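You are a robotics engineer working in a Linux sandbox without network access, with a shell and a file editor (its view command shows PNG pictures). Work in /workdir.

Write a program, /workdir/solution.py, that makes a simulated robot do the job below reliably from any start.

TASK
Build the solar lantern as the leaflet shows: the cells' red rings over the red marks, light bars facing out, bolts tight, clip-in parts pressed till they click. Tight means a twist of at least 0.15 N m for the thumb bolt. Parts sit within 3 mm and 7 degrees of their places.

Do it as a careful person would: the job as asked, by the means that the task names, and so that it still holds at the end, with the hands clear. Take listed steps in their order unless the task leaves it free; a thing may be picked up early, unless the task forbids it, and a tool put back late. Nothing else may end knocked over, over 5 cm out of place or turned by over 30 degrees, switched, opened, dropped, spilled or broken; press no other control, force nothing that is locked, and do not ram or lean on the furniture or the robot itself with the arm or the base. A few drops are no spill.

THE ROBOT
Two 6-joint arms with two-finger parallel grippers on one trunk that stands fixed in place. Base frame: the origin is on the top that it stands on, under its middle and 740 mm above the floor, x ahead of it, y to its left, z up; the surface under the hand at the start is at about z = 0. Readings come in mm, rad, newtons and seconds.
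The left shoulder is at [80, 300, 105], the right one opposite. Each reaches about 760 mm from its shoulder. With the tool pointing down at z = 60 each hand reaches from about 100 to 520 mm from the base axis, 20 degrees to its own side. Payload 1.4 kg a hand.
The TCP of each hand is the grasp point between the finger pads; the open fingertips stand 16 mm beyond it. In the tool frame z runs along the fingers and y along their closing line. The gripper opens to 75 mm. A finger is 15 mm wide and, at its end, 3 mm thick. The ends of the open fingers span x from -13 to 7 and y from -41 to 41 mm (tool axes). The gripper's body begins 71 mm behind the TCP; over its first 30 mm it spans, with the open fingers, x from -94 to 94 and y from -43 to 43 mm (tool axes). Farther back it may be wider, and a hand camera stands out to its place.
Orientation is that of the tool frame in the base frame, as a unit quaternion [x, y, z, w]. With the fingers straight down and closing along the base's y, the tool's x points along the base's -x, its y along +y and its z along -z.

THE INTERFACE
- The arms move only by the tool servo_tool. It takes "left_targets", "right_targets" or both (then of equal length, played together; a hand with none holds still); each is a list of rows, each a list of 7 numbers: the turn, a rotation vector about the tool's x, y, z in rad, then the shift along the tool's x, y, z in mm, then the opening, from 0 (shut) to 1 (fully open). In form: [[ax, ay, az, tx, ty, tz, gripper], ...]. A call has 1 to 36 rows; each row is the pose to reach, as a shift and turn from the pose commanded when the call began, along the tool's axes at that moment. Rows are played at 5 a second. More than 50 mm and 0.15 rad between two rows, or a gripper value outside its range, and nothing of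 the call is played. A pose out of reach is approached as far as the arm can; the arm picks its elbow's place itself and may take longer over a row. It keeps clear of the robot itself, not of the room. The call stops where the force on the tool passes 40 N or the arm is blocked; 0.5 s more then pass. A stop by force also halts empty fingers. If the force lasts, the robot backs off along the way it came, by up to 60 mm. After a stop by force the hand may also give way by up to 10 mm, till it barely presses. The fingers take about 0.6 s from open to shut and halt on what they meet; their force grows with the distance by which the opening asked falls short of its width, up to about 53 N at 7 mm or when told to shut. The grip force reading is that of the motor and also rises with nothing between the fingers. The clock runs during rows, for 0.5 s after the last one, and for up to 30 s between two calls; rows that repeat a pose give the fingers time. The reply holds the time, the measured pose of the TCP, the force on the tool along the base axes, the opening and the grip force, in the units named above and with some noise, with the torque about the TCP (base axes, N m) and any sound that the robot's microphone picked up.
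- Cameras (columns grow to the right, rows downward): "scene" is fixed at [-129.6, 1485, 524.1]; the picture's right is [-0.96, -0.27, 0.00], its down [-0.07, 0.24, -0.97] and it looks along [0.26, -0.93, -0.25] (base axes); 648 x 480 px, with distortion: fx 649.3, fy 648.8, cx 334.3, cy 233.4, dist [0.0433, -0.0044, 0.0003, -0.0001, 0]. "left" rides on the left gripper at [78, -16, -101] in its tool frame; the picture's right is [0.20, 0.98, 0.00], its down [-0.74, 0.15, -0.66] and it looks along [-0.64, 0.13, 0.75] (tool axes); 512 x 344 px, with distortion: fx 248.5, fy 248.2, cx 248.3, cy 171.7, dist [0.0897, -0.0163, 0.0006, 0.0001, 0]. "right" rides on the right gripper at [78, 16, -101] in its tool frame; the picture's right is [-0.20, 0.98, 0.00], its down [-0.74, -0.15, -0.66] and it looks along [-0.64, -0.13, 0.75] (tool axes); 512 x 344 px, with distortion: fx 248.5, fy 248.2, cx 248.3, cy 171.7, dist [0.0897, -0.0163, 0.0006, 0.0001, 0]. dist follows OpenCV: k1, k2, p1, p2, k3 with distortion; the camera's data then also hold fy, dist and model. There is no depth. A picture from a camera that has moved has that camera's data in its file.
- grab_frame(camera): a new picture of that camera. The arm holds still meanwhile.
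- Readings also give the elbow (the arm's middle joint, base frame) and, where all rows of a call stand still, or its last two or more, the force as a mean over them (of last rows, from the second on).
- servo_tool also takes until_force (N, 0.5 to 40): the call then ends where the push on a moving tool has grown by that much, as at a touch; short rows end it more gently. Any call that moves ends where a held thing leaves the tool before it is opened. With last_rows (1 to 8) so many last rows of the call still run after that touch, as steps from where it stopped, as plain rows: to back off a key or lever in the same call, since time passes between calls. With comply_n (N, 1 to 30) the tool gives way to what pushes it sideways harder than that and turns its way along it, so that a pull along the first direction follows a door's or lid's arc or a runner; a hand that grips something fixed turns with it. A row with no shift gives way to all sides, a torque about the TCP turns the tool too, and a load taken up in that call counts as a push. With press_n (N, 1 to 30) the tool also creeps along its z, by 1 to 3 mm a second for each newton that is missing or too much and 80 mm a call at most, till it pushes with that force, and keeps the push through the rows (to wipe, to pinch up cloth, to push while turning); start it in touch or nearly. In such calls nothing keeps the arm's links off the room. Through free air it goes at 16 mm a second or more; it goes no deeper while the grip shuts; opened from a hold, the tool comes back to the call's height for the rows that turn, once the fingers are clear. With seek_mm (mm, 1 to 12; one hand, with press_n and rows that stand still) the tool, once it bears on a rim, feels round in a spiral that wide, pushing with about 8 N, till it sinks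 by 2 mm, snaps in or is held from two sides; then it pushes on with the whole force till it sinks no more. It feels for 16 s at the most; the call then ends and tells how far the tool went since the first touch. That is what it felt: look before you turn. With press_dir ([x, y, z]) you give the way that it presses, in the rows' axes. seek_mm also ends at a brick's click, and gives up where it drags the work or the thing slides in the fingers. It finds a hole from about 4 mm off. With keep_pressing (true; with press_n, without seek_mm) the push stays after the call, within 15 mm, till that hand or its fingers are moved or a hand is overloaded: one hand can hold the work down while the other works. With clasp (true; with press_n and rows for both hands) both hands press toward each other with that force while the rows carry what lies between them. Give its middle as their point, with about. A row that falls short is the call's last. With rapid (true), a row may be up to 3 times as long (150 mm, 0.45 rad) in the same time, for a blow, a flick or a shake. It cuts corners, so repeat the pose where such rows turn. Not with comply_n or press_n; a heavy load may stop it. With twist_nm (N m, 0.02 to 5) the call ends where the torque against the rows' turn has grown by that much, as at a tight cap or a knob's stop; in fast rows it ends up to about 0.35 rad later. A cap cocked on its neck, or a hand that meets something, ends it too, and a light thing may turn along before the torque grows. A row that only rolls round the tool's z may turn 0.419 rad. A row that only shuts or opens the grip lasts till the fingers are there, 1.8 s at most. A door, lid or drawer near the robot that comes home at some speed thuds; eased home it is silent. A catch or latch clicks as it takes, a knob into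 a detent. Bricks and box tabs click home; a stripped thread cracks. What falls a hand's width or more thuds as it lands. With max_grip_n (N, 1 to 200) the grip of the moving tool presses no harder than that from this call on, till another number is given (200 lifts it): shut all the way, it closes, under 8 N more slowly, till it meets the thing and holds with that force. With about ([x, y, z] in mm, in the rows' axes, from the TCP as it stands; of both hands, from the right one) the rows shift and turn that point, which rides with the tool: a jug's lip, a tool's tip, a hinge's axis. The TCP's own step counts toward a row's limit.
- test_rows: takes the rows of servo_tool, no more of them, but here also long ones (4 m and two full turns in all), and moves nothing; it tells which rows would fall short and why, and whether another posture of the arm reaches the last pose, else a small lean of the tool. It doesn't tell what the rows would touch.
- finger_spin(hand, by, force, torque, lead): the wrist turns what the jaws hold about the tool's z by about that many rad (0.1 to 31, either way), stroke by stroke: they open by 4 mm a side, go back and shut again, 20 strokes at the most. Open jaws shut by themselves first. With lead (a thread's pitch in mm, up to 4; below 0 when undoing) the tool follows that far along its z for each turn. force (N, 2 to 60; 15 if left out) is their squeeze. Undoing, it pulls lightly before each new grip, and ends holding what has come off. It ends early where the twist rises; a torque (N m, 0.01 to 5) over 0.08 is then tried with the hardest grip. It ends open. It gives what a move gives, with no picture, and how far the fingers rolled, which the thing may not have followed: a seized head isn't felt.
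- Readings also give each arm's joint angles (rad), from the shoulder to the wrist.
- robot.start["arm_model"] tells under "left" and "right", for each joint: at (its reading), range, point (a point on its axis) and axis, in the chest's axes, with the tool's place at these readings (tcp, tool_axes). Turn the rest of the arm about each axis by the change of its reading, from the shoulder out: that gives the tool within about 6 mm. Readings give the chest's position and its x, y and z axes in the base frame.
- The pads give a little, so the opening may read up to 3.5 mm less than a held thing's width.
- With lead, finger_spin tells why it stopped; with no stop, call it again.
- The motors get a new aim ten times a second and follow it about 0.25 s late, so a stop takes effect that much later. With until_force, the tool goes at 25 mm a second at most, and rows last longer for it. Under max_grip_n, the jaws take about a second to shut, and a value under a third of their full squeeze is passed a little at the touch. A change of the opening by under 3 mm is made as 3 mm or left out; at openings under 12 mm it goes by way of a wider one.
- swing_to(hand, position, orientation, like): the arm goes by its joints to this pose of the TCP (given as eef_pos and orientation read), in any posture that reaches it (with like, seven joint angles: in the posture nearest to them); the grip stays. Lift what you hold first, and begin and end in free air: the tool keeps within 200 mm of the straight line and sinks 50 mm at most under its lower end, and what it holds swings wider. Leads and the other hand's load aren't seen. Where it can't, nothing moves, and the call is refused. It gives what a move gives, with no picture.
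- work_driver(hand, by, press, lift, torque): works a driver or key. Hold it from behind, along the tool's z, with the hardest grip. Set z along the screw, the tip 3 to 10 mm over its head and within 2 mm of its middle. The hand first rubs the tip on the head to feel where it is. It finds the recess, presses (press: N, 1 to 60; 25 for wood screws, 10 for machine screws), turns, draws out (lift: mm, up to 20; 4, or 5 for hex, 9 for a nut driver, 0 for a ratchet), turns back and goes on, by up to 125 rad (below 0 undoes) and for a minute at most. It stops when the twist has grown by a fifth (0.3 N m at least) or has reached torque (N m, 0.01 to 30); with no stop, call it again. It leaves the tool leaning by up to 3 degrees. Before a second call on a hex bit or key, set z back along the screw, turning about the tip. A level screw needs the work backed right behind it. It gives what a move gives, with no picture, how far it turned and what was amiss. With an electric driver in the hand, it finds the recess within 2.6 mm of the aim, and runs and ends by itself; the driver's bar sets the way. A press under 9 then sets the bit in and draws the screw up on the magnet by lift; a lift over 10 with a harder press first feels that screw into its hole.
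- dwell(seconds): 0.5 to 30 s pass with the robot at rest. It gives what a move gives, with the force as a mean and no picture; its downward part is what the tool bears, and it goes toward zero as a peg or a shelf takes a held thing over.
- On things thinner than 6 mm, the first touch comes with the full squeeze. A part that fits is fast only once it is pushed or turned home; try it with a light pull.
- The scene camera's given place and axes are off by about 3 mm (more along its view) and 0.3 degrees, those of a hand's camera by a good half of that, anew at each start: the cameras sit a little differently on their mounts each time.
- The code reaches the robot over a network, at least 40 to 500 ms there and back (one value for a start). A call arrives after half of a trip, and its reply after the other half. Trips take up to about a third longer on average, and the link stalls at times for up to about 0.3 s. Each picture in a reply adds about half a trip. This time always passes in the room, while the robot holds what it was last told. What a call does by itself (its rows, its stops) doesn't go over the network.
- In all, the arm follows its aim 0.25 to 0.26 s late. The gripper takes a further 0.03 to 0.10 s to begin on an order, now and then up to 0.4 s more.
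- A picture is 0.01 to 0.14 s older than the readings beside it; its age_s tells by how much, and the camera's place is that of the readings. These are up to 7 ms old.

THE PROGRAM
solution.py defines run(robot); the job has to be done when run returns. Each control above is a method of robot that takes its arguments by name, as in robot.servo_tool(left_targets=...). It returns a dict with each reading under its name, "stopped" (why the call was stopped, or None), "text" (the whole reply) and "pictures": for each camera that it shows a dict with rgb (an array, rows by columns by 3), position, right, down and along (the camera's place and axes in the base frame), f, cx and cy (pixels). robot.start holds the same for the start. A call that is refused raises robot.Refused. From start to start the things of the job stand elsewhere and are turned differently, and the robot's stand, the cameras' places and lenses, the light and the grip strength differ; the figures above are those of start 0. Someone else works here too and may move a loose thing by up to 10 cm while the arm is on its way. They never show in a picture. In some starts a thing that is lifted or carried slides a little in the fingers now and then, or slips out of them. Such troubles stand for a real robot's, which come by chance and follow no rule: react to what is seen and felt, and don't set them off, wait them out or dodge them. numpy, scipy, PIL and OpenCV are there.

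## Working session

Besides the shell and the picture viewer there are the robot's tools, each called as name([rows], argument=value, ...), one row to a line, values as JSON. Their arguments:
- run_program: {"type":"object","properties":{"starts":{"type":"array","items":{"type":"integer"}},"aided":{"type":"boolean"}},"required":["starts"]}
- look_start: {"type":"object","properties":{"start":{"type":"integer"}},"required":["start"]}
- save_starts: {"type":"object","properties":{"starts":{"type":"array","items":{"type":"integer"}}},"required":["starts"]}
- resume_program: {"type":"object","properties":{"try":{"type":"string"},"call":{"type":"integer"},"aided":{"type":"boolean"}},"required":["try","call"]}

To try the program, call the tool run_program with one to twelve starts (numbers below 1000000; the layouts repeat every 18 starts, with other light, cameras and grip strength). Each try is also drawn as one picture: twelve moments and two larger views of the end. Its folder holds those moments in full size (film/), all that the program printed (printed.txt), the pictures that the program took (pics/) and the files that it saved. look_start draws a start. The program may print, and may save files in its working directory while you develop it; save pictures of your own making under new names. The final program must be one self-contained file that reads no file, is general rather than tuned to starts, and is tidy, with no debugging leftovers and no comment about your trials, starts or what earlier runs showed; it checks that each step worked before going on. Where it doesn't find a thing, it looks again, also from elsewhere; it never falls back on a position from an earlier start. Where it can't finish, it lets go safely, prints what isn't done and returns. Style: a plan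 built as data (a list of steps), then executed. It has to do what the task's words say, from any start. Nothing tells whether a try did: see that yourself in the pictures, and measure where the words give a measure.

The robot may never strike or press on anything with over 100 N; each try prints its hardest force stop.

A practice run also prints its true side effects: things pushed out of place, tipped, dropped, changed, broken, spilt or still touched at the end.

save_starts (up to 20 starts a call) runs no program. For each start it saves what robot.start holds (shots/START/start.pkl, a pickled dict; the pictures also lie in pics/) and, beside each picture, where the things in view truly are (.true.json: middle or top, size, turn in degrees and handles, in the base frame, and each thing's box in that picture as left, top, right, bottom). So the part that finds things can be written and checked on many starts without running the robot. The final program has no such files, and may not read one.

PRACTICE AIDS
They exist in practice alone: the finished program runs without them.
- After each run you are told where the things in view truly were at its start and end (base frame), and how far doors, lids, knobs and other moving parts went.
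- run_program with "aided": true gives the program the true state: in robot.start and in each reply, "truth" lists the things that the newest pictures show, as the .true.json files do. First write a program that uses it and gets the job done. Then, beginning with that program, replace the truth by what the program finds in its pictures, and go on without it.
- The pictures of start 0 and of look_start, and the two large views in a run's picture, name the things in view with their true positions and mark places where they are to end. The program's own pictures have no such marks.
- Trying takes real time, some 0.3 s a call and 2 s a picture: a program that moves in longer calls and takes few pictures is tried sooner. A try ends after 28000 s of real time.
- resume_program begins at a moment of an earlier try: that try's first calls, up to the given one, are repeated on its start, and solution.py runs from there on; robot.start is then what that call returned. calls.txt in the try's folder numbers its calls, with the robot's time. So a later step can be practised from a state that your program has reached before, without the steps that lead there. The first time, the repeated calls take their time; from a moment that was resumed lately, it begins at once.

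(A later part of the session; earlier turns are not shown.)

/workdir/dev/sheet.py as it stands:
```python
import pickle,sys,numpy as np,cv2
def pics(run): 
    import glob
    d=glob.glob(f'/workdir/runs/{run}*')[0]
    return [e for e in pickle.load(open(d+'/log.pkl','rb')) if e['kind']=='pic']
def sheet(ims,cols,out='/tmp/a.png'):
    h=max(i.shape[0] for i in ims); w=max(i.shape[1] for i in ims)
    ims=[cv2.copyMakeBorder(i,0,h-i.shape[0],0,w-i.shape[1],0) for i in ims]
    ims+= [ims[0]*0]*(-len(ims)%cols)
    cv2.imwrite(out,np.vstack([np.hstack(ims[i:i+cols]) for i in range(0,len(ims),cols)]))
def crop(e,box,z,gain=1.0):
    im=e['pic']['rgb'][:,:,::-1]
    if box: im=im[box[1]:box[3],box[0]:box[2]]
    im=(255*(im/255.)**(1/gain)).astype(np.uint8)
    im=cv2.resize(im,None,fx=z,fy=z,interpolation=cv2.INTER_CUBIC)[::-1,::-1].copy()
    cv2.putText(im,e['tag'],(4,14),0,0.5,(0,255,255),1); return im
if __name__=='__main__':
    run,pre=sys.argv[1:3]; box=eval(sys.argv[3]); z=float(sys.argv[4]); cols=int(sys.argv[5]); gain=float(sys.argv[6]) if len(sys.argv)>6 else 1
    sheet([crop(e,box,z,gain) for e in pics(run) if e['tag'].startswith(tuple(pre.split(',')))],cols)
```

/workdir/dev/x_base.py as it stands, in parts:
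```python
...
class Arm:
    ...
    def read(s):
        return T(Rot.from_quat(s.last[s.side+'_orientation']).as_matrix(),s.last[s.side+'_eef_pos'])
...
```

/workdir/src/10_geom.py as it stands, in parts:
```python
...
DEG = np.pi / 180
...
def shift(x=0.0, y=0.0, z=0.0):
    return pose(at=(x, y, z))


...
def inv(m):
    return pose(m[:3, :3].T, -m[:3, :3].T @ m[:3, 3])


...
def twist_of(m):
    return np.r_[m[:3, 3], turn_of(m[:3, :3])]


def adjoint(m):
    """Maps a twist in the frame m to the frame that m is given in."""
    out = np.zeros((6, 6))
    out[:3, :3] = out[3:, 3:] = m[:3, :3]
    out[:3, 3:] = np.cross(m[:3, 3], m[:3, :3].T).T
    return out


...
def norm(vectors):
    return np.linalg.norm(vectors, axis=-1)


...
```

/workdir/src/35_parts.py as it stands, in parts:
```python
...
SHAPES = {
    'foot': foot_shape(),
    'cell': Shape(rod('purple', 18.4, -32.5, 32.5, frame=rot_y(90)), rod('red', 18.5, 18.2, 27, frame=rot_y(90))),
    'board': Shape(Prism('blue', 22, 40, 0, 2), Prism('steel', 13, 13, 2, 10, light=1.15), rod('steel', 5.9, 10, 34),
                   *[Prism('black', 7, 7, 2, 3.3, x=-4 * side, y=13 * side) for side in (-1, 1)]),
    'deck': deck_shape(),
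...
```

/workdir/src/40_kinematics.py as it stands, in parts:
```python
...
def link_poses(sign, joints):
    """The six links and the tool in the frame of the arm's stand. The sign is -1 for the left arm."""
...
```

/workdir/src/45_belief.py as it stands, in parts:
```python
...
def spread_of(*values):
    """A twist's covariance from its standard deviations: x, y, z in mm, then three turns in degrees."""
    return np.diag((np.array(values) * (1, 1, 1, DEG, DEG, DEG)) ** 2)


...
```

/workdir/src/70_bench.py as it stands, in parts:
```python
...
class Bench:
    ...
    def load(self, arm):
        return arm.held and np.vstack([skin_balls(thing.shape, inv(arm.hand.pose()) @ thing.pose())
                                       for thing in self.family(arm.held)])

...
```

```bash
cd /workdir && cat src/40_kinematics.py && cat src/55_eyes.py
```

```text
# ---------------------------------------------------------------- the arms' build

JOINT_LOW = np.array([-2.583, -1.536, 0.035, -1.536, 0.035, -2.059])
JOINT_HIGH = np.array([3.019, 2.059, 3.054, 1.536, 3.107, 2.059])
JOINT_KEEP = np.array([0.1, 0.1, 0.42, 0.03, 0.25, 0.04])
UPPER_ARM, FOREARM, WRIST = 264.0, np.array([245.0, 0.0, 60.0]), 74.0
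STRAIGHT_ELBOW = np.arctan2(FOREARM[2], FOREARM[0])
TIP = 16.5
FINGER = np.array([  # z, far x, near x, inner y, outer y
    (TIP, -5, 6, 0, 2.6), (0, -19, 7, 0, 6.5), (-35, -52, 9.5, 0.4, 15.5), (-55, -92, 11, 0.9, 23), (-71, -92, 12, 1, 23)])
FINGER_EDGE = np.array([(7.95, 0, 12.66), (7.95, 1.64, 12.66), (8.16, 6.28, -14), (8.14, 20.9, -49.1)])  # the camera's side


def spin(axis, angles):
    """Turns about the axis 0, 1 or 2, as an array of poses."""
    out = np.zeros(np.shape(angles) + (4, 4))
    a, b = (axis + 1) % 3, (axis + 2) % 3
    out[..., axis, axis] = out[..., 3, 3] = 1
    out[..., a, a] = out[..., b, b] = np.cos(angles)
    out[..., b, a] = np.sin(angles)
    out[..., a, b] = -out[..., b, a]
    return out


def link_poses(sign, joints):
    """The six links and the tool in the frame of the arm's stand. The sign is -1 for the left arm."""
    q = np.moveaxis(joints, -1, 0)
    steps = (shift(0, 0, 105) @ spin(2, sign * q[0]), shift(20) @ spin(1, q[1]),
             shift(0, 0, UPPER_ARM) @ spin(1, q[2] - np.pi / 2), shift(*FOREARM) @ spin(1, q[3]),
             shift(WRIST) @ spin(2, sign * (np.pi / 2 - q[4])), spin(0, sign * q[5]), shift(166.3, 0, -44) @ rot_y(90))
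    return list(itertools.accumulate(steps, np.matmul))


def joint_screws(sign, joints):
    """The twist of the tool, in its own axes, for a turn of each joint."""
    *links, tool = link_poses(sign, joints)
    axes = (sign * EZ, EY, EY, EY, -sign * EZ, sign * EX)
    return np.array([adjoint(inv(tool) @ link)[:, 3:] @ axis for link, axis in zip(links, axes)]).T


def solve_joints(sign, tools):
    """The joints for tool poses in the frame of the arm's stand; NaN where there are none."""
    wrist = tools[..., :3, :] @ (-44, 0, -166.3, 1) - (0, 0, 105)
    swivel = np.arctan2(wrist[..., 1], wrist[..., 0])
    rest = spin(2, -swivel) @ tools
    side = np.arcsin(np.clip(rest[..., 1, 2], -1, 1))
    pitch = (np.arctan2(-rest[..., 2, 2], rest[..., 0, 2]) + 2) % (2 * np.pi) - 2
    rest = spin(2, -side) @ spin(1, -pitch) @ rest
    out = norm(wrist[..., :2]) - 20 - WRIST * np.cos(pitch)
    up = wrist[..., 2] + WRIST * np.sin(pitch)
    fore = norm(FOREARM)
    cosine = (out ** 2 + up ** 2 - UPPER_ARM ** 2 - fore ** 2) / (2 * UPPER_ARM * fore)
    bend = np.arccos(np.where(np.abs(cosine) < 0.995, cosine, np.nan))
    shoulder = np.arctan2(out, up) - np.arctan2(fore * np.sin(bend), UPPER_ARM + fore * cosine)
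    elbow = bend + STRAIGHT_ELBOW
    return np.stack([sign * swivel, shoulder, elbow, pitch - shoulder - elbow + np.pi / 2, np.pi / 2 - sign * side,
                     sign * np.arctan2(rest[..., 2, 1], rest[..., 1, 1])], -1)


def joint_room(joints):
    """How far the joints are from the ends of their useful range, in rad."""
    room = (np.minimum(joints - JOINT_LOW, JOINT_HIGH - joints) - JOINT_KEEP).min(-1)
    stretch = 0.22 * (joints[..., 2] - STRAIGHT_ELBOW) ** 2 - 0.01
    return np.nan_to_num(np.minimum(room, stretch), nan=-9.0)


def finger_shape():
    """The finger on the tool's +y side when shut, a little larger than it is, and the rail it runs on."""
    grown = FINGER + (0, -0.7, 0.7, -0.4, 0.7)
    grown[0, 0] += 0.7
    return [[(x, y, cut[0]) for cut in pair for x in cut[1:3] for y in cut[3:]] for pair in zip(grown, grown[1:])]


def finger_balls():
    """Balls (x, y, z, radius) that fill the finger on the tool's +y side when shut."""
    balls, z = [], TIP - 1.3
    while z > -71:
        far, near, inner, outer = (np.interp(-z, -FINGER[:, 0], FINGER[:, k]) for k in range(1, 5))
        radius = (outer - inner) / 2
        pitch = max(3.0, 1.2 * radius)
        xs = np.linspace(far + radius, near - 0.8 * radius, int((near - far) / pitch) + 1)
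        balls += [(x, inner + radius, z, radius) for x in xs]
        z -= pitch
    for z in (-12, -24, -35, -45, -55, -66):
        far, near, inner, outer = (np.interp(-z, -FINGER[:, 0], FINGER[:, k]) for k in range(1, 5))
        balls += [(far, inner + 1, z, 1), (far, outer, z, 1), (near, outer, z, 1)]
    return np.array(balls)


def hand_balls(sign, opening):
    """Balls that fill the fingers, the gripper's body and the camera, in the tool's frame; for one opening or many."""
    body = [(x, y, -86, 20) for x in (-74, -53, -31, -10) for y in (-28, 0, 28)]
    body += [(x, y, z, 1) for x in (-94, 10) for y in (-43, 0, 43) for z in (-71, -101)]
    body += [(-44, 0, z, 38) for z in (-115, -140, -165)]
    body += [(x, sign * (x + 44) / 8, -116, 12) for x in (0, 18, 36, 54)] + [(84, 16 * sign, -108, 21)]
    finger = padded(FINGER_BALLS) + np.asarray(opening)[..., None, None] * (0, 0.5, 0, 0)
    body = np.broadcast_to(padded(np.array(body, float)), finger.shape[:-2] + (len(body), 4))
    return np.concatenate([finger, finger * (1, -1, 1, 1), body], -2)


def padded(balls):
    """The farther from the fingers' ends, the less surely the hand's place is known."""
    return balls + np.clip(0.035 * (norm(balls[:, :3] - TIP * EZ) - 35), 0, 4)[:, None] * (0, 0, 0, 1)


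FINGER_BALLS = finger_balls()
FINGERS = [Shape(*[Hull('finger', np.array(points) * (1, side, 1)) for points in finger_shape()]) for side in (-1, 1)]
RAIL = Shape(Prism('finger', 106, 130, -101, -66, x=-39))
LINK_BALLS = [  # link, then x, y, z and radius in its frame
    (0, 0, 0, -45, 34), (0, 19, 0, -4, 40), *[(1, 0, 0, z, 45) for z in range(45, 280, 44)],
    *[(2, x, 0, 60, 40) for x in range(40, 250, 41)], (3, 40, 0, 0, 40), (3, 74, 0, 0, 40), (3, 74, 0, 40, 36)]
# ---------------------------------------------------------------- seeing

BENCH_AREA = np.array([(-50, -520), (660, 760)])
GAUGE_SLACK = spread_of(0.25, 0.25, 0.4, 0, 0, 0)


def level_doubt(place, across, height, tilt, heading):
    """A covariance in a thing's own axes from deviations along and about the bench's axes."""
    back = adjoint(pose(place[:3, :3].T))
    return back @ spread_of(across, across, height, tilt, tilt, heading) @ back.T


class Thing(Frame):
    def __init__(self, belief, kind):
        super().__init__(belief, None, np.eye(4), np.zeros((6, 6)))
        self.kind, self.shape, self.looks = kind, SHAPES[kind], LOOKS[kind]
        self.known = self.built = self.sought = False
        self.last_seen = None
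        self.homes, self.tried = [], []
        self.lead = 0.0  # how much the pictures favour this way round over the other

    def middle(self):
        return apply(self.pose(), self.shape.middle)

    def facing(self):
        return self.pose()[:3, :3] @ FACES[self.kind] if self.kind in FACES else None

    def edge_on(self, eye):
        return self.kind in FACES and abs(self.facing() @ unit(eye - self.middle())) < 0.3

    def has_paint(self, paint):
        nearest = np.argmin([[norm(tint(solid.colour) - tint(np.array(colour))) for colour in PALETTE.values()]
                             for solid in self.shape.solids], 1)
        return list(PALETTE).index(paint) in nearest

    def lay(self, place, across, heading, propped=False):
        """Puts the thing flat on the bench, or else propped up by something."""
        self.put(None, place, level_doubt(place, across, *((11, 17) if propped else (0.1, 0.12)), heading))
        self.known = True

    def lose(self):
        self.put(None, self.pose(), np.zeros((6, 6)))
        self.known = self.built = self.sought = False
        self.last_seen, self.lead = self.middle(), 0.0


def hand_shapes(tool, width):
    return [(FINGERS[0], tool @ shift(y=-width / 2)), (FINGERS[1], tool @ shift(y=width / 2)), (RAIL, tool)]


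class View:
    """A hand camera's picture, with the state of the arms."""

    def __init__(self, arm, data):
        self.arm, self.picture, self.width, self.joints = arm, Picture(data), arm.width, arm.joints
        self.other_arm = arm.other.balls(arm.other.joints, arm.other.width)
        self.other_hand = hand_shapes(arm.other.hand.pose(), arm.other.width)
        for shape, place in hand_shapes(np.eye(4), self.width):
            self.picture.hidden |= self.picture.silhouette(shape, inv(arm.camera.local) @ place, 2)

    def camera(self):
        self.arm.settle(self.joints)
        return self.arm.camera.pose()

    def scene(self, thing, things):
        """What the camera has before it, with the given thing first."""
        others = [(other.shape, other.pose()) for other in things if other.known and other is not thing]
        return [(thing.shape, thing.pose())] + others + hand_shapes(self.arm.hand.pose(), self.width) + self.other_hand

    def in_sight(self, points, border):
        ahead = apply(inv(self.camera()), points)
        pixels = self.picture.project(ahead)
        return self.picture.shows(pixels, border) & ~self.picture.at(self.picture.hidden, pixels) & (ahead[:, 2] > 0.5 * norm(ahead))

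    def shows(self, points, scene, border=4):
        """Which points are in the picture with nothing of a scene before them."""
        eye = self.camera()[:3, 3]
        return self.in_sight(points, border) & (trace(scene, eye, unit(points - eye))[0] > norm(points - eye) - 4)

    def share_in_sight(self, shape, place):
        return self.in_sight(apply(place, shape.skin), 4).mean()


class Eyes:
    def __init__(self, belief, things):
        self.belief, self.things = belief, things
        self.dice = np.random.default_rng(1)

    def gauge(self, arm, rgb, width, reaches):
        """Finds how a camera sits on its hand by the fingers' outline in its picture."""
        image = cv2.GaussianBlur(np.asarray(rgb, np.float32), (0, 0), 1.0)
        lines = [(np.linspace(a, b, count + 2)[1:-1] + EY * width / 2) * (1, side, 1) for side in (1, -1)
                 for a, b, count in zip(FINGER_EDGE, FINGER_EDGE[1:], (2, 8, 14))]
        points, tangents = np.vstack(lines), np.vstack([np.gradient(line, axis=0) for line in lines])
        given = mount = arm.camera.local
        prior = np.linalg.inv(self.belief.doubt(arm.camera, arm.hand))
        for reach in reaches:
            ahead = apply(inv(mount), points)
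            pixels = arm.lens.project(ahead)
            normals = unit(arm.lens.project(ahead + 0.01 * tangents @ mount[:3, :3]) - pixels)[:, ::-1] * (1, -1)
            line = pixels[:, None] + np.arange(-reach, reach + 0.1, TAP)[:, None] * normals[:, None]
            slopes = norm(np.gradient(lookup(image, line, cv2.INTER_CUBIC), axis=1))
            misses = peak_at(slopes, slopes[:, 1:-1].argmax(1) + 1) * TAP - reach
            pull = np.einsum('pak,pk->pa', arm.lens.project(ahead[:, None] - 0.01 * np.eye(3)) - pixels[:, None], normals) * 100
            jacobian = np.c_[pull, np.cross(ahead, pull)]
            weights = 3 / (1 + (4 * misses / reach) ** 2) ** 2
            information, pull = (jacobian.T * weights) @ jacobian, jacobian.T @ (weights * misses)
            seen = mount @ step_of(np.linalg.solve(information + 1e-3 * prior, pull))
            mount = mount @ step_of(np.linalg.solve(information + prior, pull + prior @ twist_of(inv(mount) @ given)))
        self.belief.learn(arm.camera, arm.hand, seen, information @ np.linalg.inv(np.eye(6) + GAUGE_SLACK @ information))

    def fit(self, view, thing, doubt=None):
        """Fits a thing near its believed place. Gives the fit and a score from 0 to 1; None if it is out of sight."""
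        camera = view.camera()
        scene = view.scene(thing, self.things)
        doubt = self.belief.doubt(thing, view.arm.camera) if doubt is None else doubt
        outline = Outline(view.picture, camera, scene, 3.0)
        if len(outline) < 10:
            return None, None
        twist, _ = rough_fit(outline, inv(camera) @ thing.pose(), doubt + self.slack(thing, camera, 1.5), self.dice)
        loose = 9 * doubt + self.slack(thing, camera, 8)
        fit = fine_fit(view.picture, camera, scene, thing.pose() @ step_of(twist), loose)
        if fit is None:
            return None, None
        scene[0] = thing.shape, fit.place
        shades = (1,) if thing.parent is None else (1, 0.7, 0.45)
        return fit, np.sqrt(fit.edges * likeness(view.picture, camera, scene, shades))

    @staticmethod
    def slack(thing, camera, scale=1.0, depth=1.0):
        """The least doubt that one picture leaves about a thing."""
        toward = apply(inv(thing.pose()), camera[:3, 3]) - thing.shape.middle
        span, along = norm(toward), unit(toward)
        sways = np.cross(np.cross(np.eye(3)[:, None], thing.shape.skin - thing.shape.middle), along).reshape(3, -1)
        floor = spread_of(*[0.0006 * span] * 3, 0.12, 0.12, 0.12)
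        floor[3:, 3:] += (0.00042 * span) ** 2 * len(thing.shape.skin) * np.linalg.inv(sways @ sways.T)
        floor[:3, :3] += np.outer(along, along) * (depth * span * (0.002 + 0.0003 * span / thing.shape.reach)) ** 2
        centre = adjoint(shift(*thing.shape.middle))
        return scale ** 2 * centre @ floor @ centre.T

    def accept(self, view, thing, fit, shaken=None):
        """Believes in a fit. If it comes as a surprise, the thing has moved, by no more than shaken allows."""
        camera = view.camera()
        slack = self.slack(thing, camera, 3, 2) if thing.parent is view.arm.hand else self.slack(thing, camera)
        information = fit.information @ np.linalg.inv(np.eye(6) + slack @ fit.information)
        miss, doubt = twist_of(inv(thing.pose()) @ fit.place), self.belief.doubt(thing, view.arm.camera)

        def surprise(spread):
            return miss @ np.linalg.solve(np.eye(6) + information @ spread, information @ miss)

        if shaken is not None and surprise(doubt) > 30:
            if surprise(doubt + shaken) > 60 or fit.edges * fit.count < 13:
                return False
            thing.loosen(shaken)
        self.belief.learn(thing, view.arm.camera, inv(camera) @ fit.place, information)
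        return True

    def observe(self, view, thing, least=0.5, shaken=None):
        """Takes in what a picture shows of a thing. Gives the score, or None if the thing is out of sight."""
        if view.share_in_sight(thing.shape, thing.pose()) < 0.15 or thing.edge_on(view.camera()[:3, 3]):
            return None
        fit, score = self.fit(view, thing)
        if shaken is not None and fit and score < 0.6:
            other_fit, other_score = self.fit(view, thing, self.belief.doubt(thing, view.arm.camera) + shaken)
            if other_fit and other_score > score + 0.08:
                fit, score = other_fit, other_score
        if fit and score >= least and not self.accept(view, thing, fit, shaken):
            return least - 0.05
        return score

    def seeds(self, view, thing, height, propped):
        """Patches of a thing's telling colour that no known thing explains: (merit, view, point)."""
        picture, camera, looks = view.picture, view.camera(), thing.looks
        mask = picture.painted(looks.paint) & ~picture.hidden
        for other in self.things:
            if other.known and (other.has_paint(looks.paint) or not (propped or other.kind == 'handle')):
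                mask &= ~picture.silhouette(other.shape, inv(camera) @ other.pose(), 2)
        mask = cv2.morphologyEx(mask.astype(np.uint8), cv2.MORPH_CLOSE, np.ones((3, 3)))
        _, _, stats, centres = cv2.connectedComponentsWithStats(cv2.morphologyEx(mask, cv2.MORPH_OPEN, np.ones((2, 2))))
        if len(centres) < 2:
            return []
        ahead = picture.rays(centres[1:])
        rays = ahead @ camera[:3, :3].T
        span = (camera[2, 3] - height) / np.maximum(-rays[:, 2], 0.01)
        points = camera[:3, 3] + rays * span[:, None]
        areas = stats[1:, cv2.CC_STAT_AREA] * (span / picture.focal[0]) ** 2 * ahead[:, 2] ** 3
        misfit = np.abs(np.log(areas / looks.area))
        valid = (misfit < 1.3) & (span < 620) & ((points[:, :2] > BENCH_AREA[0]) & (points[:, :2] < BENCH_AREA[1])).all(1)
        seeds, own, bench = [], picture.painted(looks.paint), picture.painted('table')
        for k in np.flatnonzero(valid):
            left, top, width, depth = stats[k + 1, :4] + (-5, -5, 10, 10)
            around = np.s_[max(top, 0):top + depth, max(left, 0):left + width]
            on_bench = bench[around].sum() / max(1, (~own[around]).sum())
            seeds.append((2 * on_bench - misfit[k] - span[k] / 300, view, points[k]))
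        return seeds

    def guess(self, view, thing, rest, point, propped):
        """Tries a thing in every heading with its telling colour at a point. Gives the best (score, fit)."""
        camera, looks = view.camera(), thing.looks
        upright = rest[2, 2] ** 2 > 0.9
        circle = 360 if not upright else 360 // looks.turns if looks.turns else 1
        trials = []
        for heading in range(0, circle, 30):
            place = rot_z(heading) @ rest
            place[:2, 3] = point[:2] - apply(place, looks.spot)[:2]
            thing.lay(place, 100, 12 if circle > 1 else 0.1, propped)
            doubt = self.belief.doubt(thing, view.arm.camera)
            ray = unit(apply(inv(place), camera[:3, 3]) - looks.spot)
            bearing = (np.eye(3) - np.outer(ray, ray)) @ adjoint(inv(shift(*looks.spot)))[:3]
            noise = np.eye(3) * (2 + 0.15 * thing.shape.reach) ** 2
            doubt -= doubt @ bearing.T @ np.linalg.solve(bearing @ doubt @ bearing.T + noise, bearing @ doubt)
            outline = Outline(view.picture, camera, view.scene(thing, ()), 4.0)
            if len(outline) >= 8:
                twist, merit = rough_fit(outline, inv(camera) @ place, doubt, self.dice)
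                trials.append((merit, place, twist, doubt))
        best = 0.0, None, None
        for _, place, twist, doubt in sorted(trials, key=lambda trial: -trial[0])[:3]:
            thing.local = place @ step_of(twist)
            fit, score = self.fit(view, thing, 0.06 * doubt)
            if fit and score > best[0] and view.share_in_sight(thing.shape, fit.place) > 0.55:
                best = score, fit, place
        thing.known = False
        return best

    def has_room(self, thing):
        """Whether a thing can be where it is believed to be, not sunk in the bench or in another thing."""
        skin = apply(thing.pose(), thing.shape.skin)
        depths = [other.shape.distance(apply(inv(other.pose()), skin)) for other in self.things
                  if other.known and other is not thing]
        return np.mean(np.min([skin[:, 2] + 4] + depths, 0) < -1) < 0.12

    def adopt(self, views, view, thing, fit, place, propped):
        """Believes in a fit, and gives the thing's scores in the other pictures that show it."""
        guess = rot_z(yaw_of(fit.place @ inv(place))) @ place
        guess[:2, 3] = fit.place[:2, 3]
        thing.lay(fit.place if propped else guess, 60, 20, propped)
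        self.accept(view, thing, fit)
        scores = []
        for other in views:
            span = norm(other.camera()[:3, 3] - thing.middle())
            if other is not view and span < 520 and other.share_in_sight(thing.shape, thing.pose()) > 0.6:
                scores.append(self.observe(other, thing))
        return [score for score in scores if score is not None]

    def find(self, views, thing, rests, anyhow):
        """Looks in the pictures for a thing that lies on the bench in one of some ways, or anyhow near those."""
        thing.known = False
        best, before = (0.58, None, None), self.belief.save()
        for propped in (False, True) if anyhow else (False,):
            lays = [shift(z=thing.shape.floor(rest) + 10 * propped) @ rest for rest in rests]
            seeds = [(*seed, lay) for lay in lays for view in views
                     for seed in self.seeds(view, thing, apply(lay, thing.looks.spot)[2], propped)]
            tried = []
            for _, view, point, lay in sorted(seeds, key=lambda seed: -seed[0]):
                repeats = sum(norm(point - other) < 25 for other, way in tried if way is lay)
                if best[0] > 0.7 + 0.04 * anyhow and (propped or repeats or norm(point - best[2]) > 25):
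                    continue
                if repeats >= 2 or len(tried) >= (4 if propped else 14) * len(rests):
                    continue
                tried.append((point, lay))
                score, fit, place = self.guess(view, thing, lay, point, propped)
                scores = [score] + (self.adopt(views, view, thing, fit, place, propped) if score > 0.58 else [])
                merit = (sum(scores) + 0.3) / (len(scores) + 0.6) - 0.04 * propped - 0.02 * (lay is not lays[0])
                if merit > best[0] and self.has_room(thing):
                    best = merit, self.belief.save(), point
                self.belief.restore(before)
        if best[1]:
            self.belief.restore(best[1])
        return thing.known

    def prefer(self, views, thing, options):
        """Picks the (shape, turn) that the pictures show among look-alikes. Gives its number and its lead."""
        errors = np.zeros(len(options))
        for view in self.best_views(views, thing, 3):
            fit, score = self.fit(view, thing)
            if not fit or score < 0.4:
                continue
            picture, camera, others = view.picture, view.camera(), view.scene(thing, self.things)[1:]
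            pixels = pixels_around(picture, thing.shape, inv(camera) @ fit.place, 5000)
            tints = np.array([tint(expected_colours(picture, camera, [(shape, fit.place @ way)] + others, pixels)[0])
                              for shape, way in options])
            telling = norm(tints - tints.mean(0)).max(0) > 0.07
            misses = norm(tints - picture.at(picture.tints, pixels))[:, telling]
            errors += np.minimum(misses, 0.8).sum(1) / (telling.sum() + 10)
        order = np.argsort(errors)
        return order[0], errors[order[1]] - errors[order[0]]

    def reconsider(self, views, thing, turns):
        """Tries a thing on the bench in some other turns about its middle. Tells whether one fits the pictures better."""
        views, before, middle, trials = self.best_views(views, thing, 3), self.belief.save(), thing.middle(), []
        around = Shape(rod('dark', 1.8 * thing.shape.reach, -3, thing.shape.reach + 3, x=middle[0], y=middle[1]))
        patches = [pixels_around(view.picture, around, inv(view.camera()), 3000) for view in views]
        for number, way in enumerate([UPRIGHT, *turns]):
            place = lying(thing.shape, pose((thing.pose() @ way)[:3, :3]))
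            place[:2, 3] = (middle - apply(place, thing.shape.middle))[:2]
            thing.turn_about(inv(thing.pose()) @ place)
            thing.loosen(level_doubt(place, 3, 0.3, 0.5, 4))
            error = 0.15 * (number > 0)
            for view, pixels in zip(views, patches):
                self.observe(view, thing, 0.3)
                error += np.log(unexplained(view.picture, thing.shape, inv(view.camera()) @ thing.pose(), pixels))
            trials.append((error, number, self.belief.save()))
            self.belief.restore(before)
        _, number, belief = min(trials)
        self.belief.restore(belief if number else before)
        return number > 0

    def port_lead(self, view, deck):
        """How much a picture favours the deck's lying as believed: the port is wider than the hole at its other end."""
        fit, score = self.fit(view, deck)
        if not fit or score < 0.4:
            return 0.0
        camera, lead = view.camera(), 0.0
        scene = [(deck.shape, fit.place)] + view.scene(deck, self.things)[1:]
        for end in (-1, 1):
            points = apply(fit.place, np.array([(38 * end + x, y, 20.5) for y in (-5.2, 5.2, -9.5, 9.5) for x in (-1.2, 0, 1.2)]))
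            toward = camera[:3, 3] - points.mean(0)
            if view.shows(points, scene).all() and unit(toward) @ fit.place[:3, 2] > 0.45:
                pixels = view.picture.project(apply(inv(camera), points))
                inside, beside = np.log(lookup(view.picture.rgb, pixels.reshape(2, -1, 2)) + 32)
                lead -= end * np.clip(norm(inside - beside).mean() - 0.25, -0.25, 0.25) * min(1, 200 / norm(toward))
        return lead

    @staticmethod
    def best_views(views, thing, count):
        shares = [(view.share_in_sight(thing.shape, thing.pose()), view) for view in views]
        shares = [(norm(view.camera()[:3, 3] - thing.middle()) / share, view) for share, view in shares
                  if share > 0.5 and not thing.edge_on(view.camera()[:3, 3])]
        return [view for span, view in sorted(shares, key=lambda pair: pair[0])[:count] if span < 600]
```

```bash
cd /workdir && cat src/83_fitting.py && cat src/84_screwing.py && cat /tmp/b3.py
```

```text
# ---------------------------------------------------------------- fitting a held part

SEARCH = [0.55 * np.sqrt(k) * np.array([np.cos(2.4 * k), np.sin(2.4 * k)]) for k in range(15)]
LET_GO = spread_of(0.7, 0.7, 3, 2, 2, 2)
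FELT_KINDS = ('stopper', 'knob')  # too small for the hand's own camera to tell how far out they sit


class Fitting:
    """A held part on its way into its seat. Heights are those of the part over its seat."""

    def __init__(self, builder, step, move):
        self.builder, self.step, self.move = builder, step, move
        self.arm, self.part = move.arm, move.arm.held
        self.heard = len(builder.sounds)
        self.twin = nearest_twin(step.kind, builder.goal(step), move.place.tool @ self.part.local)
        self.host = builder.placed[step.host][0]
        self.seat = inv(self.host.pose()) @ self.goal()
        self.askew = 0.0
        self.eyes = builder.begun[step.name].eyes if step.name in builder.begun else []  # where the other hand looked from
        self.aloft = move.place.extra > step.clip + 4  # the fingers have no room to lead the part all the way

    def goal(self):
        return self.builder.goal(self.step) @ self.twin

    def tool(self, height, aside=(0, 0)):
        return shift(*aside, height) @ self.goal() @ rot_z(self.askew) @ inv(self.part.local)

    def offset(self):
        return self.part.pose()[:3, 3] - self.goal()[:3, 3]

    def clicked(self):
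        return self.step.clip > 0 and self.builder.sounds[self.heard:][-1:] == ['snap']

    def doubt(self):
        """How unsure the place of the part over its seat is, sideways, in mm."""
        rows = self.part.pose()[:2, :3]
        doubt = self.builder.belief.doubt(self.part, self.host)[:3, :3]
        return np.sqrt(np.linalg.eigvalsh(rows @ doubt @ rows.T)[-1])

    def sight(self, helper):
        """Looks at the part and at the lantern with both hands' cameras."""
        builder, arm, part = self.builder, self.arm, self.part
        view = builder.snap(arm)
        for each in (view, helper) if helper else (view,):
            builder.see_lantern(each, self.step)
        builder.see_held(view, part, helper)
        slid = twist_of(part.local @ arm.hold)
        if builder.read_details([view, helper or view], part) or norm(slid[:3]) > 5 or abs(slid[4]) > 8 * DEG:
            self.withdraw()
            raise Setback(f'the {part.kind} does not lie in the fingers as planned')

    def withdraw(self):
        self.arm.slide_to(raised(self.arm.hand.pose(), max(self.step.entry + 12 - self.offset()[2], 1)), 5)

    def sight_anew(self):
        """Like sight, with the other hand's camera at a place unlike its last ones."""
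        part, helper = self.part, self.arm.other
        end = spread_over(part.shape.skin[part.shape.skin[:, 2] < part.shape.low[2] + 50], 20)
        points = np.vstack([apply(part.pose(), end), apply(raised(self.goal(), self.step.entry - 10), end)])
        unlike = self.eyes[-2:] or [self.arm.camera.pose()[:3, 3]]
        view = self.builder.view_of(helper, points, pitch=30, unlike=unlike, facing=part.facing())
        self.eyes.append(helper.camera.pose()[:3, 3])
        self.sight(view)

    def approach(self):
        builder, arm, entry = self.builder, self.arm, self.step.entry
        if not builder.travel(arm, arm.joints_for(self.tool(entry + 12))):
            raise Setback('no way to the lantern')
        for _ in range(3):
            self.sight_anew()
            if self.doubt() < 0.8:
                break
        arm.slide_to(self.tool(entry + 4), 4)
        self.sight(builder.snap(arm.other))

    def lower(self, aside, lowest):
        """Lets the part down in short strokes till it bears on something. Gives its height there."""
        height = self.offset()[2]
        while True:
            self.arm.slide_to(self.tool(max(height - 8.5, lowest - (3.5 if self.aloft else 5)), aside), 2.2, free=False)
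            before, height = height, self.offset()[2]
            if height <= lowest or height > before - 5:
                return height

    def learn_height(self, height):
        """The part bears on the rim of its seat at a believed height, which tells how it sits in the fingers."""
        part, miss = self.part, self.step.entry - height
        up, ray = part.pose()[2, :3], unit(apply(inv(part.pose()), self.arm.camera.pose()[:3, 3]))
        part.loosen(block_diag(miss ** 2 * np.outer(ray, ray), np.zeros((3, 3))))
        self.builder.belief.learn(part, self.host, inv(self.host.pose()) @ raised(part.pose(), miss),
                                  block_diag(np.outer(up, up) / 0.7 ** 2, np.zeros((3, 3))))

    def feel(self):
        """Sets the part on the rim beside its seat."""
        entry, aside = self.step.entry, 4.5 * self.builder.foot.pose()[:2, 1]
        self.arm.slide_to(self.tool(entry + 5, aside), 3)
        height = self.lower(aside, entry - 6)
        if abs(height - entry) < 5:
            self.learn_height(height)
        self.arm.slide_to(raised(self.arm.hand.pose(), 5), 3)

    def astray(self):
        """A bar can go down outside its slot without meeting anything."""
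        return self.step.kind == 'bar' and self.offset() @ self.part.facing() > 1.3

    def insert(self):
        """Tries one spot after another, wherever the part catches, till it is down as far as it goes without force."""
        step, arm = self.step, self.arm
        lowest = max(self.move.place.extra, step.clip)
        lowest += np.clip((step.entry - lowest) / 2, 1.5, 4 if step.clip or self.aloft else 2.5)
        caught, drift = step.entry, np.zeros(2)
        if step.kind in FELT_KINDS:
            self.feel()
        for count, spot in enumerate(SEARCH):
            aside = spot - np.clip(drift, -2, 2)
            if LOOKS[step.kind].turns and count > 1:
                self.askew = (-1) ** count * 0.2 * norm(spot) / norm(self.part.shape.high[:2]) / DEG
            arm.slide_to(self.tool(caught + 2.5, aside), 3)
            if count % 4 == 3:
                self.sight_anew()
            arm.home_on(self.tool(caught + 2.5, aside), 0.6, 1)
            caught = self.lower(aside, lowest)
            drift = 0.6 * drift + 0.2 * (self.offset()[:2] - aside)
            if self.astray():
                caught = step.entry
            elif caught <= max(lowest, 1.15 * step.drop) or self.clicked():
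                return
            elif step.kind in ('bar', 'bolt') and count == 0 and 2.6 < abs(caught - step.entry) < 6.5:
                self.learn_height(caught)
                caught = self.offset()[2]
        self.withdraw()
        raise Setback(f'the {step.kind} does not go in')

    def hover(self):
        """Where the fingers cannot lead a part into its seat, they hold it over it, just clear of touching."""
        height, aside = self.lower((0, 0), 0) + 1.5, np.zeros(2)
        self.arm.slide_to(self.tool(height + 1), 2)
        self.sight(self.builder.snap(self.arm.other))
        for count in range(24):
            if norm(self.offset()[:2]) < 0.45 + 0.025 * count and -1 < self.offset()[2] - height < 2:
                break
            self.arm.slide_to(self.tool(height + 5, aside), 3)
            self.arm.slide_to(self.tool(height + 0.3, aside), 2, free=False)
            aside -= 0.35 * self.offset()[:2]

    def release(self):
        builder, step, arm, part, move = self.builder, self.step, self.arm, self.part, self.move
        if step.press and move.place.extra <= 0.7 * step.clip:
            for force in (step.press, step.press + 6) if step.clip else (step.press,):
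                if not self.clicked():
                    builder.push(arm, force, apply(part.local, part.shape.low * EZ))
        part.put(self.host, self.seat, LET_GO)
        builder.let_go(arm, move.place.opening, move.back)

    def inspect(self, afresh):
        """Looks at the part where it should sit, from elsewhere too if need be. Tells whether it was seen."""
        builder, part = self.builder, self.part
        arms = [self.arm, self.arm.other]
        eyes, scores = [arm.camera.pose()[:3, 3] for arm in arms if afresh], [0]
        for count, arm in enumerate(2 * arms):
            points = apply(part.pose(), spread_over(part.shape.skin, 30))
            stay = count < 2 and not afresh
            view = builder.snap(arm) if stay else builder.view_of(arm, points, pitch=35, unlike=eyes, facing=part.facing())
            if view:
                eyes.append(view.camera()[:3, 3])
                try:
                    builder.see_lantern(view, self.step)
                    scores.append(builder.eyes.observe(view, part, 0.38) or 0)
                except Setback:
                    builder.recover()
            if count and max(scores) > 0.5:
                break
        return max(scores) > (0.48 if self.step.kind == 'bar' else 0.38) and self.offset()[2] > -4

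    def misfit(self):
        """How far the part is beside its seat, and how high over it at the most."""
        shifts = apply(self.part.pose(), self.part.shape.skin) - apply(self.goal(), self.part.shape.skin)
        return norm(self.offset()[:2]), max(self.offset()[2], 0.7 * shifts[:, 2].max())

    def secure(self):
        """Presses the part till it clicks or sits. If two looks show it askew, it has to be taken up again."""
        builder, step, part = self.builder, self.step, self.part
        pokes, doubted = 0, False
        while not self.clicked():
            seen = self.inspect(doubted)
            beside, over = self.misfit()
            if seen and beside < 2.8 and over < 2.4 and not step.clip:
                return
            if seen and step.press and pokes < 3 and beside < (2.1 if step.clip else 4) - 0.5 * pokes:
                builder.poke(apply(part.pose(), part.shape.high * EZ), step.press + 4 * pokes)
                part.loosen(LET_GO)
                pokes += 1
            elif not doubted:
                part.put(self.host, self.seat, 2 * LET_GO)
                doubted = True
            elif seen:
                raise Setback(f'the {part.kind} does not sit right')
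            else:
                builder.lose(part)
                raise Setback(f'the {part.kind} is not in its place')
        part.put(self.host, self.seat, IN_SEAT)

    def came_home(self):
        """Whether the part has been found in its seat after a setback."""
        return self.part.known and self.part.parent is self.host and self.misfit()[0] < 2

    def finish(self):
        self.secure()
        self.part.built = True
        self.builder.placed[self.step.name] = self.part, self.builder.seat_of(self.step) @ self.twin

    def run(self):
        self.approach()
        self.part.homes.append((self.host, self.seat))
        self.hover() if self.move.place.extra > self.step.entry else self.insert()
        self.release()
        self.finish()
# ---------------------------------------------------------------- turning a thumb bolt

HEAD, HEAD_WIDTH, THREAD, PITCH, STROKE_STEP = 134.0, 22.0, 5.5, 0.8, 8
ON_HEAD = (TIP - 3) * EZ
Stroke = namedtuple('Stroke', 'cost arm tools')


def plan_stroke(room, arm, low, high):
    """The best clockwise sweep of a hand round an upright bolt's head that goes down from one point to another."""
    best, headings = Stroke(np.inf, arm, None), np.arange(720, 0, -STROKE_STEP)
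    for lean in (0, 5, -5, 10, -10, 15, -15, 22, -22, 30, -30):
        tools = spin(2, headings * DEG) @ rot_y(lean) @ DOWN @ shift(*-ON_HEAD)
        costs = reach_costs(arm, shift(*low) @ tools, backed(shift(*high) @ tools, 6))
        rows = np.flatnonzero(costs < 0.7)
        if len(rows):
            rows = rows[room.arm_gaps(arm, arm.joints_for(shift(*low) @ raised(tools[rows], 2)), HEAD_WIDTH + 9) > 1.5]
        for run in np.split(rows, np.flatnonzero(np.diff(rows) > 1) + 1):
            cost = abs(lean) / 10 + 60 / min(len(run) - 1, 20) if len(run) > 4 else np.inf
            if cost < best.cost:
                spare = max(len(run) - 21, 0) // 2
                best = Stroke(cost, arm, tools[run[spare:spare + 21]])
    return best


class Screwing:
    """A thumb bolt that stands in its thread is run down with a light grip and then tightened."""

    def __init__(self, builder, step):
        self.builder, self.step = builder, step
        self.bolt, seat = builder.placed[step.host]
        high = self.head()[:3, 3]
        low = high - (high[2] - (seat[2, 3] + HEAD - THREAD)) * EZ
        _, self.arm, self.tools = min((plan_stroke(builder.room(self.bolt), arm, low, high) for arm in builder.arms),
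                                      key=lambda stroke: stroke.cost)
        if self.tools is None:
            raise Trouble('no hand can turn the bolt')

    def head(self):
        return shift(*apply(self.bolt.pose(), HEAD * EZ))

    def look(self):
        view = self.builder.snap(self.arm)
        self.builder.see_lantern(view, self.step)
        self.bolt.loosen(spread_of(0.2, 0.2, 0.7, 0.05, 0.05, 0))
        self.builder.eyes.observe(view, self.bolt, 0.38)

    def swing_back(self, number):
        """Opens the fingers and takes them round to a numbered place in the stroke."""
        arm, path = self.arm, self.arm.joints_for(self.head() @ self.tools)
        if not joint_room(path).min() > -0.003:
            raise Setback('the lantern has crept out of reach')
        if arm.opening < HEAD_WIDTH:
            arm.grip(HEAD_WIDTH + 9)
        if arm.adrift:
            arm.anchor()
        now = np.argmin(norm(path - arm.joints))
        arm.follow(list(path[np.linspace(now, number, abs(now - number) + 1).astype(int)]))
        self.look()
        arm.home_on(self.head() @ self.tools[number], 0.8, 1)

    def sweep(self):
        """One stroke. Tells whether the bolt went round freely."""
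        arm = self.arm
        self.swing_back(0)
        arm.grip(0, 14)
        if abs(arm.width - HEAD_WIDTH) > 4:
            raise Setback('the fingers missed the bolt')
        path = [joints + arm.give(joints, -3 * EZ, ON_HEAD) for joints in arm.joints_for(self.head() @ self.tools[1:])
                if np.isfinite(joints).all()]
        return arm.follow(path, free=False, twist_nm=0.15)

    def tighten(self):
        """Winds the wrist up against the bolt, time after time. Tells whether the bolt bore the twist."""
        arm, foot, borne = self.arm, self.builder.foot, 0
        pivot = adjoint(inv(foot.pose()) @ self.head())
        foot.loosen(pivot @ spread_of(1, 1, 0, 0, 0, 5) @ pivot.T)  # the lantern may have turned with the bolt
        self.swing_back(len(self.tools) // 3)
        arm.grip(0, 45)
        for count in range(8):
            down = -EZ @ arm.hand.pose()[:3, :3]
            screws = joint_screws(arm.sign, arm.joints)
            rates = np.linalg.solve(screws, np.r_[np.cross(ON_HEAD, down), down])
            aim = (arm.joints + screws[3:].T @ down * 1000 * self.step.twist / STIFFNESS
                   + arm.give(arm.joints, -min(2 * count, 10) * EZ, ON_HEAD) + np.where(rates > 0, *arm.lag) * (abs(rates) > 0.05))
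            arm.play([arm.aim + (aim - arm.aim) * share for share in (0.25, 0.5, 0.75, 1, 1, 1)])
            borne += rates @ (STIFFNESS * (arm.aim - arm.joints)) / 1000 > self.step.twist
            if borne == 2:
                break
        arm.play([arm.aim + (arm.joints - arm.aim) * share for share in (0.5, 0.85)])
        return borne == 2

    def run(self):
        builder, arm = self.builder, self.arm
        builder.park(arm.other)
        middle = self.tools[len(self.tools) // 2]
        if not any(builder.travel(arm, joints, HEAD_WIDTH + 12) for back in (16, 12, 8)
                   for joints in [arm.joints_for(backed(self.head() @ middle, back))] if joint_room(joints) > -0.02):
            raise Setback('no way to the bolt')
        self.look()
        arm.slide_to(self.head() @ middle, 5)
        strokes = int(THREAD / PITCH * 360 / (STROKE_STEP * (len(self.tools) - 1)))
        try:
            for count in range(2 * strokes):
                if (not self.sweep() or (count > strokes and count % 3 == 0)) and self.tighten():
                    break
            else:
                raise Setback('the bolt does not get tight')
        finally:
            builder.let_go(arm, HEAD_WIDTH + 12, 16)
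        builder.placed[self.step.name] = builder.placed[self.step.host]
exec(open('/workdir/dev/all.py').read()); exec(open('/workdir/dev/plot.py').read())
R=np.load('/tmp/R.npy'); M=R[np.abs(R[:,5:11]).max(1)>0.03]
ims=[scatter(M[:,5]*M[:,0],M[:,3]/M[:,1]/DEG,np.sign(M[:,11]*M[:,0]),1.5,.6,'tan deg vs base')]
for j in (4,5): ims.append(scatter(M[:,5+j]*M[:,0],M[:,3],np.sign(M[:,11+j]*M[:,0]),2,3,f'tan mm vs j{j}'))
for j in (1,2,3): ims.append(scatter(M[:,5+j],M[:,2],np.sign(M[:,11+j]),4,3,f'rad mm vs j{j}'))
sheet(ims,3)
```

```bash
cd /workdir && cat > /tmp/b4.py <<'EOF'
exec(open('/workdir/dev/all.py').read())
D=pickle.load(open('/tmp/b0.pkl','rb'))+pickle.load(open('/tmp/b1.pkl','rb'))
from collections import defaultdict
G=defaultdict(list)
for x in D: G[x['run'],x['side']].append(x)
pairs=[]
for (run,side),X in G.items():
    sign=-1 if side=='left' else 1
    for a,b in zip(X,X[1:]):
        if b['n']-a['n']>6 or a['kind']!=b['kind'] or norm(a['q']-b['q'])>0.15 or np.abs(a['q']-b['q']).max()<0.03*DEG: continue
        pairs.append((sign,a,b))
print(len(pairs))
def link(h,w):
    q=h[0][1].copy()
    for c,m in h: q=np.clip(q,m-w,m+w)
    return q
def res(w,sign,a,b):
    mount=inv(a['hand'])@a['cam']
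    Pa=link_poses(sign,link(a['hist'],w))[-1]@mount@a['seen']; Pb=link_poses(sign,link(b['hist'],w))[-1]@mount@b['seen']
    t=twist_of(inv(Pa)@Pb)
    C=np.linalg.inv(a['info']+1e-4*np.eye(6))+np.linalg.inv(b['info']+1e-4*np.eye(6))
    c=adjoint(shift(*SHAPES[a['kind']].middle))
    C=C+c@spread_of(.25,.25,.25,.2,.2,.2)@c.T
    return t@np.linalg.solve(C,t)
def cost(w,P=pairs): return np.mean([np.log(1+res(w,*p)/6) for p in P])
w=np.zeros(6)
print(cost(w))
for rnd in range(2):
  for j in range(6):
    vals=[0,.03,.06,.1,.13,.16,.2,.25,.3,.4]
    cs=[]
    for v in vals:
        ww=w.copy(); ww[j]=v*DEG; cs.append(cost(ww))
    w[j]=vals[int(np.argmin(cs))]*DEG
    print(j,np.round(cs,3),w[j]/DEG)
for k in G:
    P=[p for p in pairs if p[1]['run']==k[0] and p[1]['side']==k[1]]
    if len(P)<8: continue
    vals=[0,.05,.1,.15,.2,.25,.3]
    cs=[]
    for v in vals:
        ww=w.copy(); ww[0]=v*DEG; cs.append(cost(ww,P))
    print(k,len(P),np.round(cs,2),vals[int(np.argmin(cs))])
EOF
python3 /tmp/b4.py
```

```text
472
0.9787714784595976
0 [0.98 0.91 0.86 0.81 0.8  0.8  0.83 0.85 0.87 0.9 ] 0.13
1 [0.8  0.78 0.79 0.82 0.86 0.9  0.95 0.99 1.03 1.09] 0.029999999999999995
2 [0.78 0.81 0.89 1.03 1.13 1.23 1.34 1.47 1.58 1.74] 0.0
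3 [0.78 0.77 0.8  0.91 1.01 1.12 1.26 1.41 1.54 1.76] 0.029999999999999995
4 [0.77 0.75 0.75 0.77 0.8  0.84 0.89 0.93 0.97 1.02] 0.029999999999999995
5 [0.75 0.75 0.75 0.76 0.77 0.77 0.78 0.79 0.8  0.82] 0.0
0 [0.97 0.9  0.84 0.77 0.75 0.75 0.77 0.8  0.82 0.85] 0.13
1 [0.76 0.75 0.76 0.8  0.84 0.88 0.93 0.97 1.01 1.07] 0.029999999999999995
2 [0.75 0.75 0.81 0.94 1.04 1.15 1.27 1.41 1.52 1.69] 0.0
3 [0.76 0.75 0.79 0.9  1.   1.11 1.25 1.4  1.53 1.75] 0.029999999999999995
4 [0.77 0.75 0.75 0.77 0.8  0.84 0.89 0.93 0.97 1.02] 0.029999999999999995
5 [0.75 0.75 0.75 0.76 0.77 0.77 0.78 0.79 0.8  0.82] 0.0
('030_start36', 'right') 16 [0.96 0.88 0.8  0.8  0.8  0.8  0.8 ] 0.1
('030_start36', 'left') 19 [1.18 1.   0.92 0.97 1.11 1.19 1.24] 0.1
('030_start39', 'right') 21 [0.89 0.73 0.65 0.64 0.68 0.74 0.78] 0.15
('030_start39', 'left') 17 [1.19 1.   0.88 0.78 0.76 0.76 0.76] 0.2
('030_start42', 'left') 13 [0.95 0.86 0.86 0.86 0.89 0.89 0.87] 0.1
('030_start42', 'right') 16 [0.69 0.62 0.61 0.66 0.71 0.75 0.77] 0.1
('030_start50', 'right') 19 [0.61 0.54 0.49 0.49 0.51 0.56 0.58] 0.1
('030_start50', 'left') 11 [0.91 0.76 0.63 0.66 0.66 0.66 0.66] 0.1
('035_start38', 'right') 19 [1.16 1.06 0.95 0.86 0.87 0.88 0.89] 0.15
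('035_start38', 'left') 20 [0.8  0.74 0.67 0.64 0.69 0.69 0.69] 0.15
('035_start43', 'left') 15 [0.76 0.73 0.72 0.75 0.79 0.77 0.8 ] 0.1
('035_start43', 'right') 15 [0.83 0.74 0.64 0.62 0.7  0.75 0.79] 0.15
('035_start45', 'left') 12 [0.74 0.7  0.68 0.71 0.77 0.8  0.82] 0.1
('035_start48', 'right') 16 [1.01 0.9  0.87 0.85 0.87 0.93 0.99] 0.15
('035_start48', 'left') 12 [1.54 1.33 1.11 0.97 0.96 1.07 1.17] 0.2
('030_start37', 'right') 16 [1.13 0.96 0.88 0.83 0.83 0.88 0.94] 0.2
('030_start37', 'left') 17 [1.06 0.93 0.81 0.81 0.85 0.89 0.91] 0.1
('030_start40', 'right') 17 [0.91 0.8  0.7  0.68 0.7  0.71 0.73] 0.15
('030_start40', 'left') 13 [1.32 1.18 1.05 0.91 0.83 0.83 0.83] 0.3
('030_start47', 'left') 9 [1.43 1.24 1.   0.85 0.82 0.82 0.83] 0.2
('030_start53', 'right') 15 [1.13 0.99 0.88 0.84 0.87 0.94 1.  ] 0.15
('030_start53', 'left') 12 [0.98 0.97 0.99 1.02 1.01 1.01 1.01] 0.05
('035_start41', 'left') 16 [0.93 0.81 0.73 0.73 0.81 0.82 0.82] 0.15
('035_start41', 'right') 17 [0.75 0.7  0.73 0.79 0.83 0.86 0.88] 0.05
('035_start44', 'right') 19 [0.74 0.65 0.58 0.53 0.55 0.62 0.67] 0.15
('035_start44', 'left') 10 [1.44 1.16 0.86 0.84 0.94 0.91 0.91] 0.15
('035_start46', 'right') 14 [1.01 0.9  0.82 0.73 0.7  0.73 0.76] 0.2
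('035_start46', 'left') 15 [0.94 0.76 0.57 0.5  0.52 0.52 0.52] 0.15
('035_start49', 'left') 15 [0.81 0.76 0.76 0.74 0.74 0.74 0.74] 0.3
('035_start49', 'right') 14 [0.65 0.61 0.57 0.56 0.58 0.61 0.62] 0.15
```

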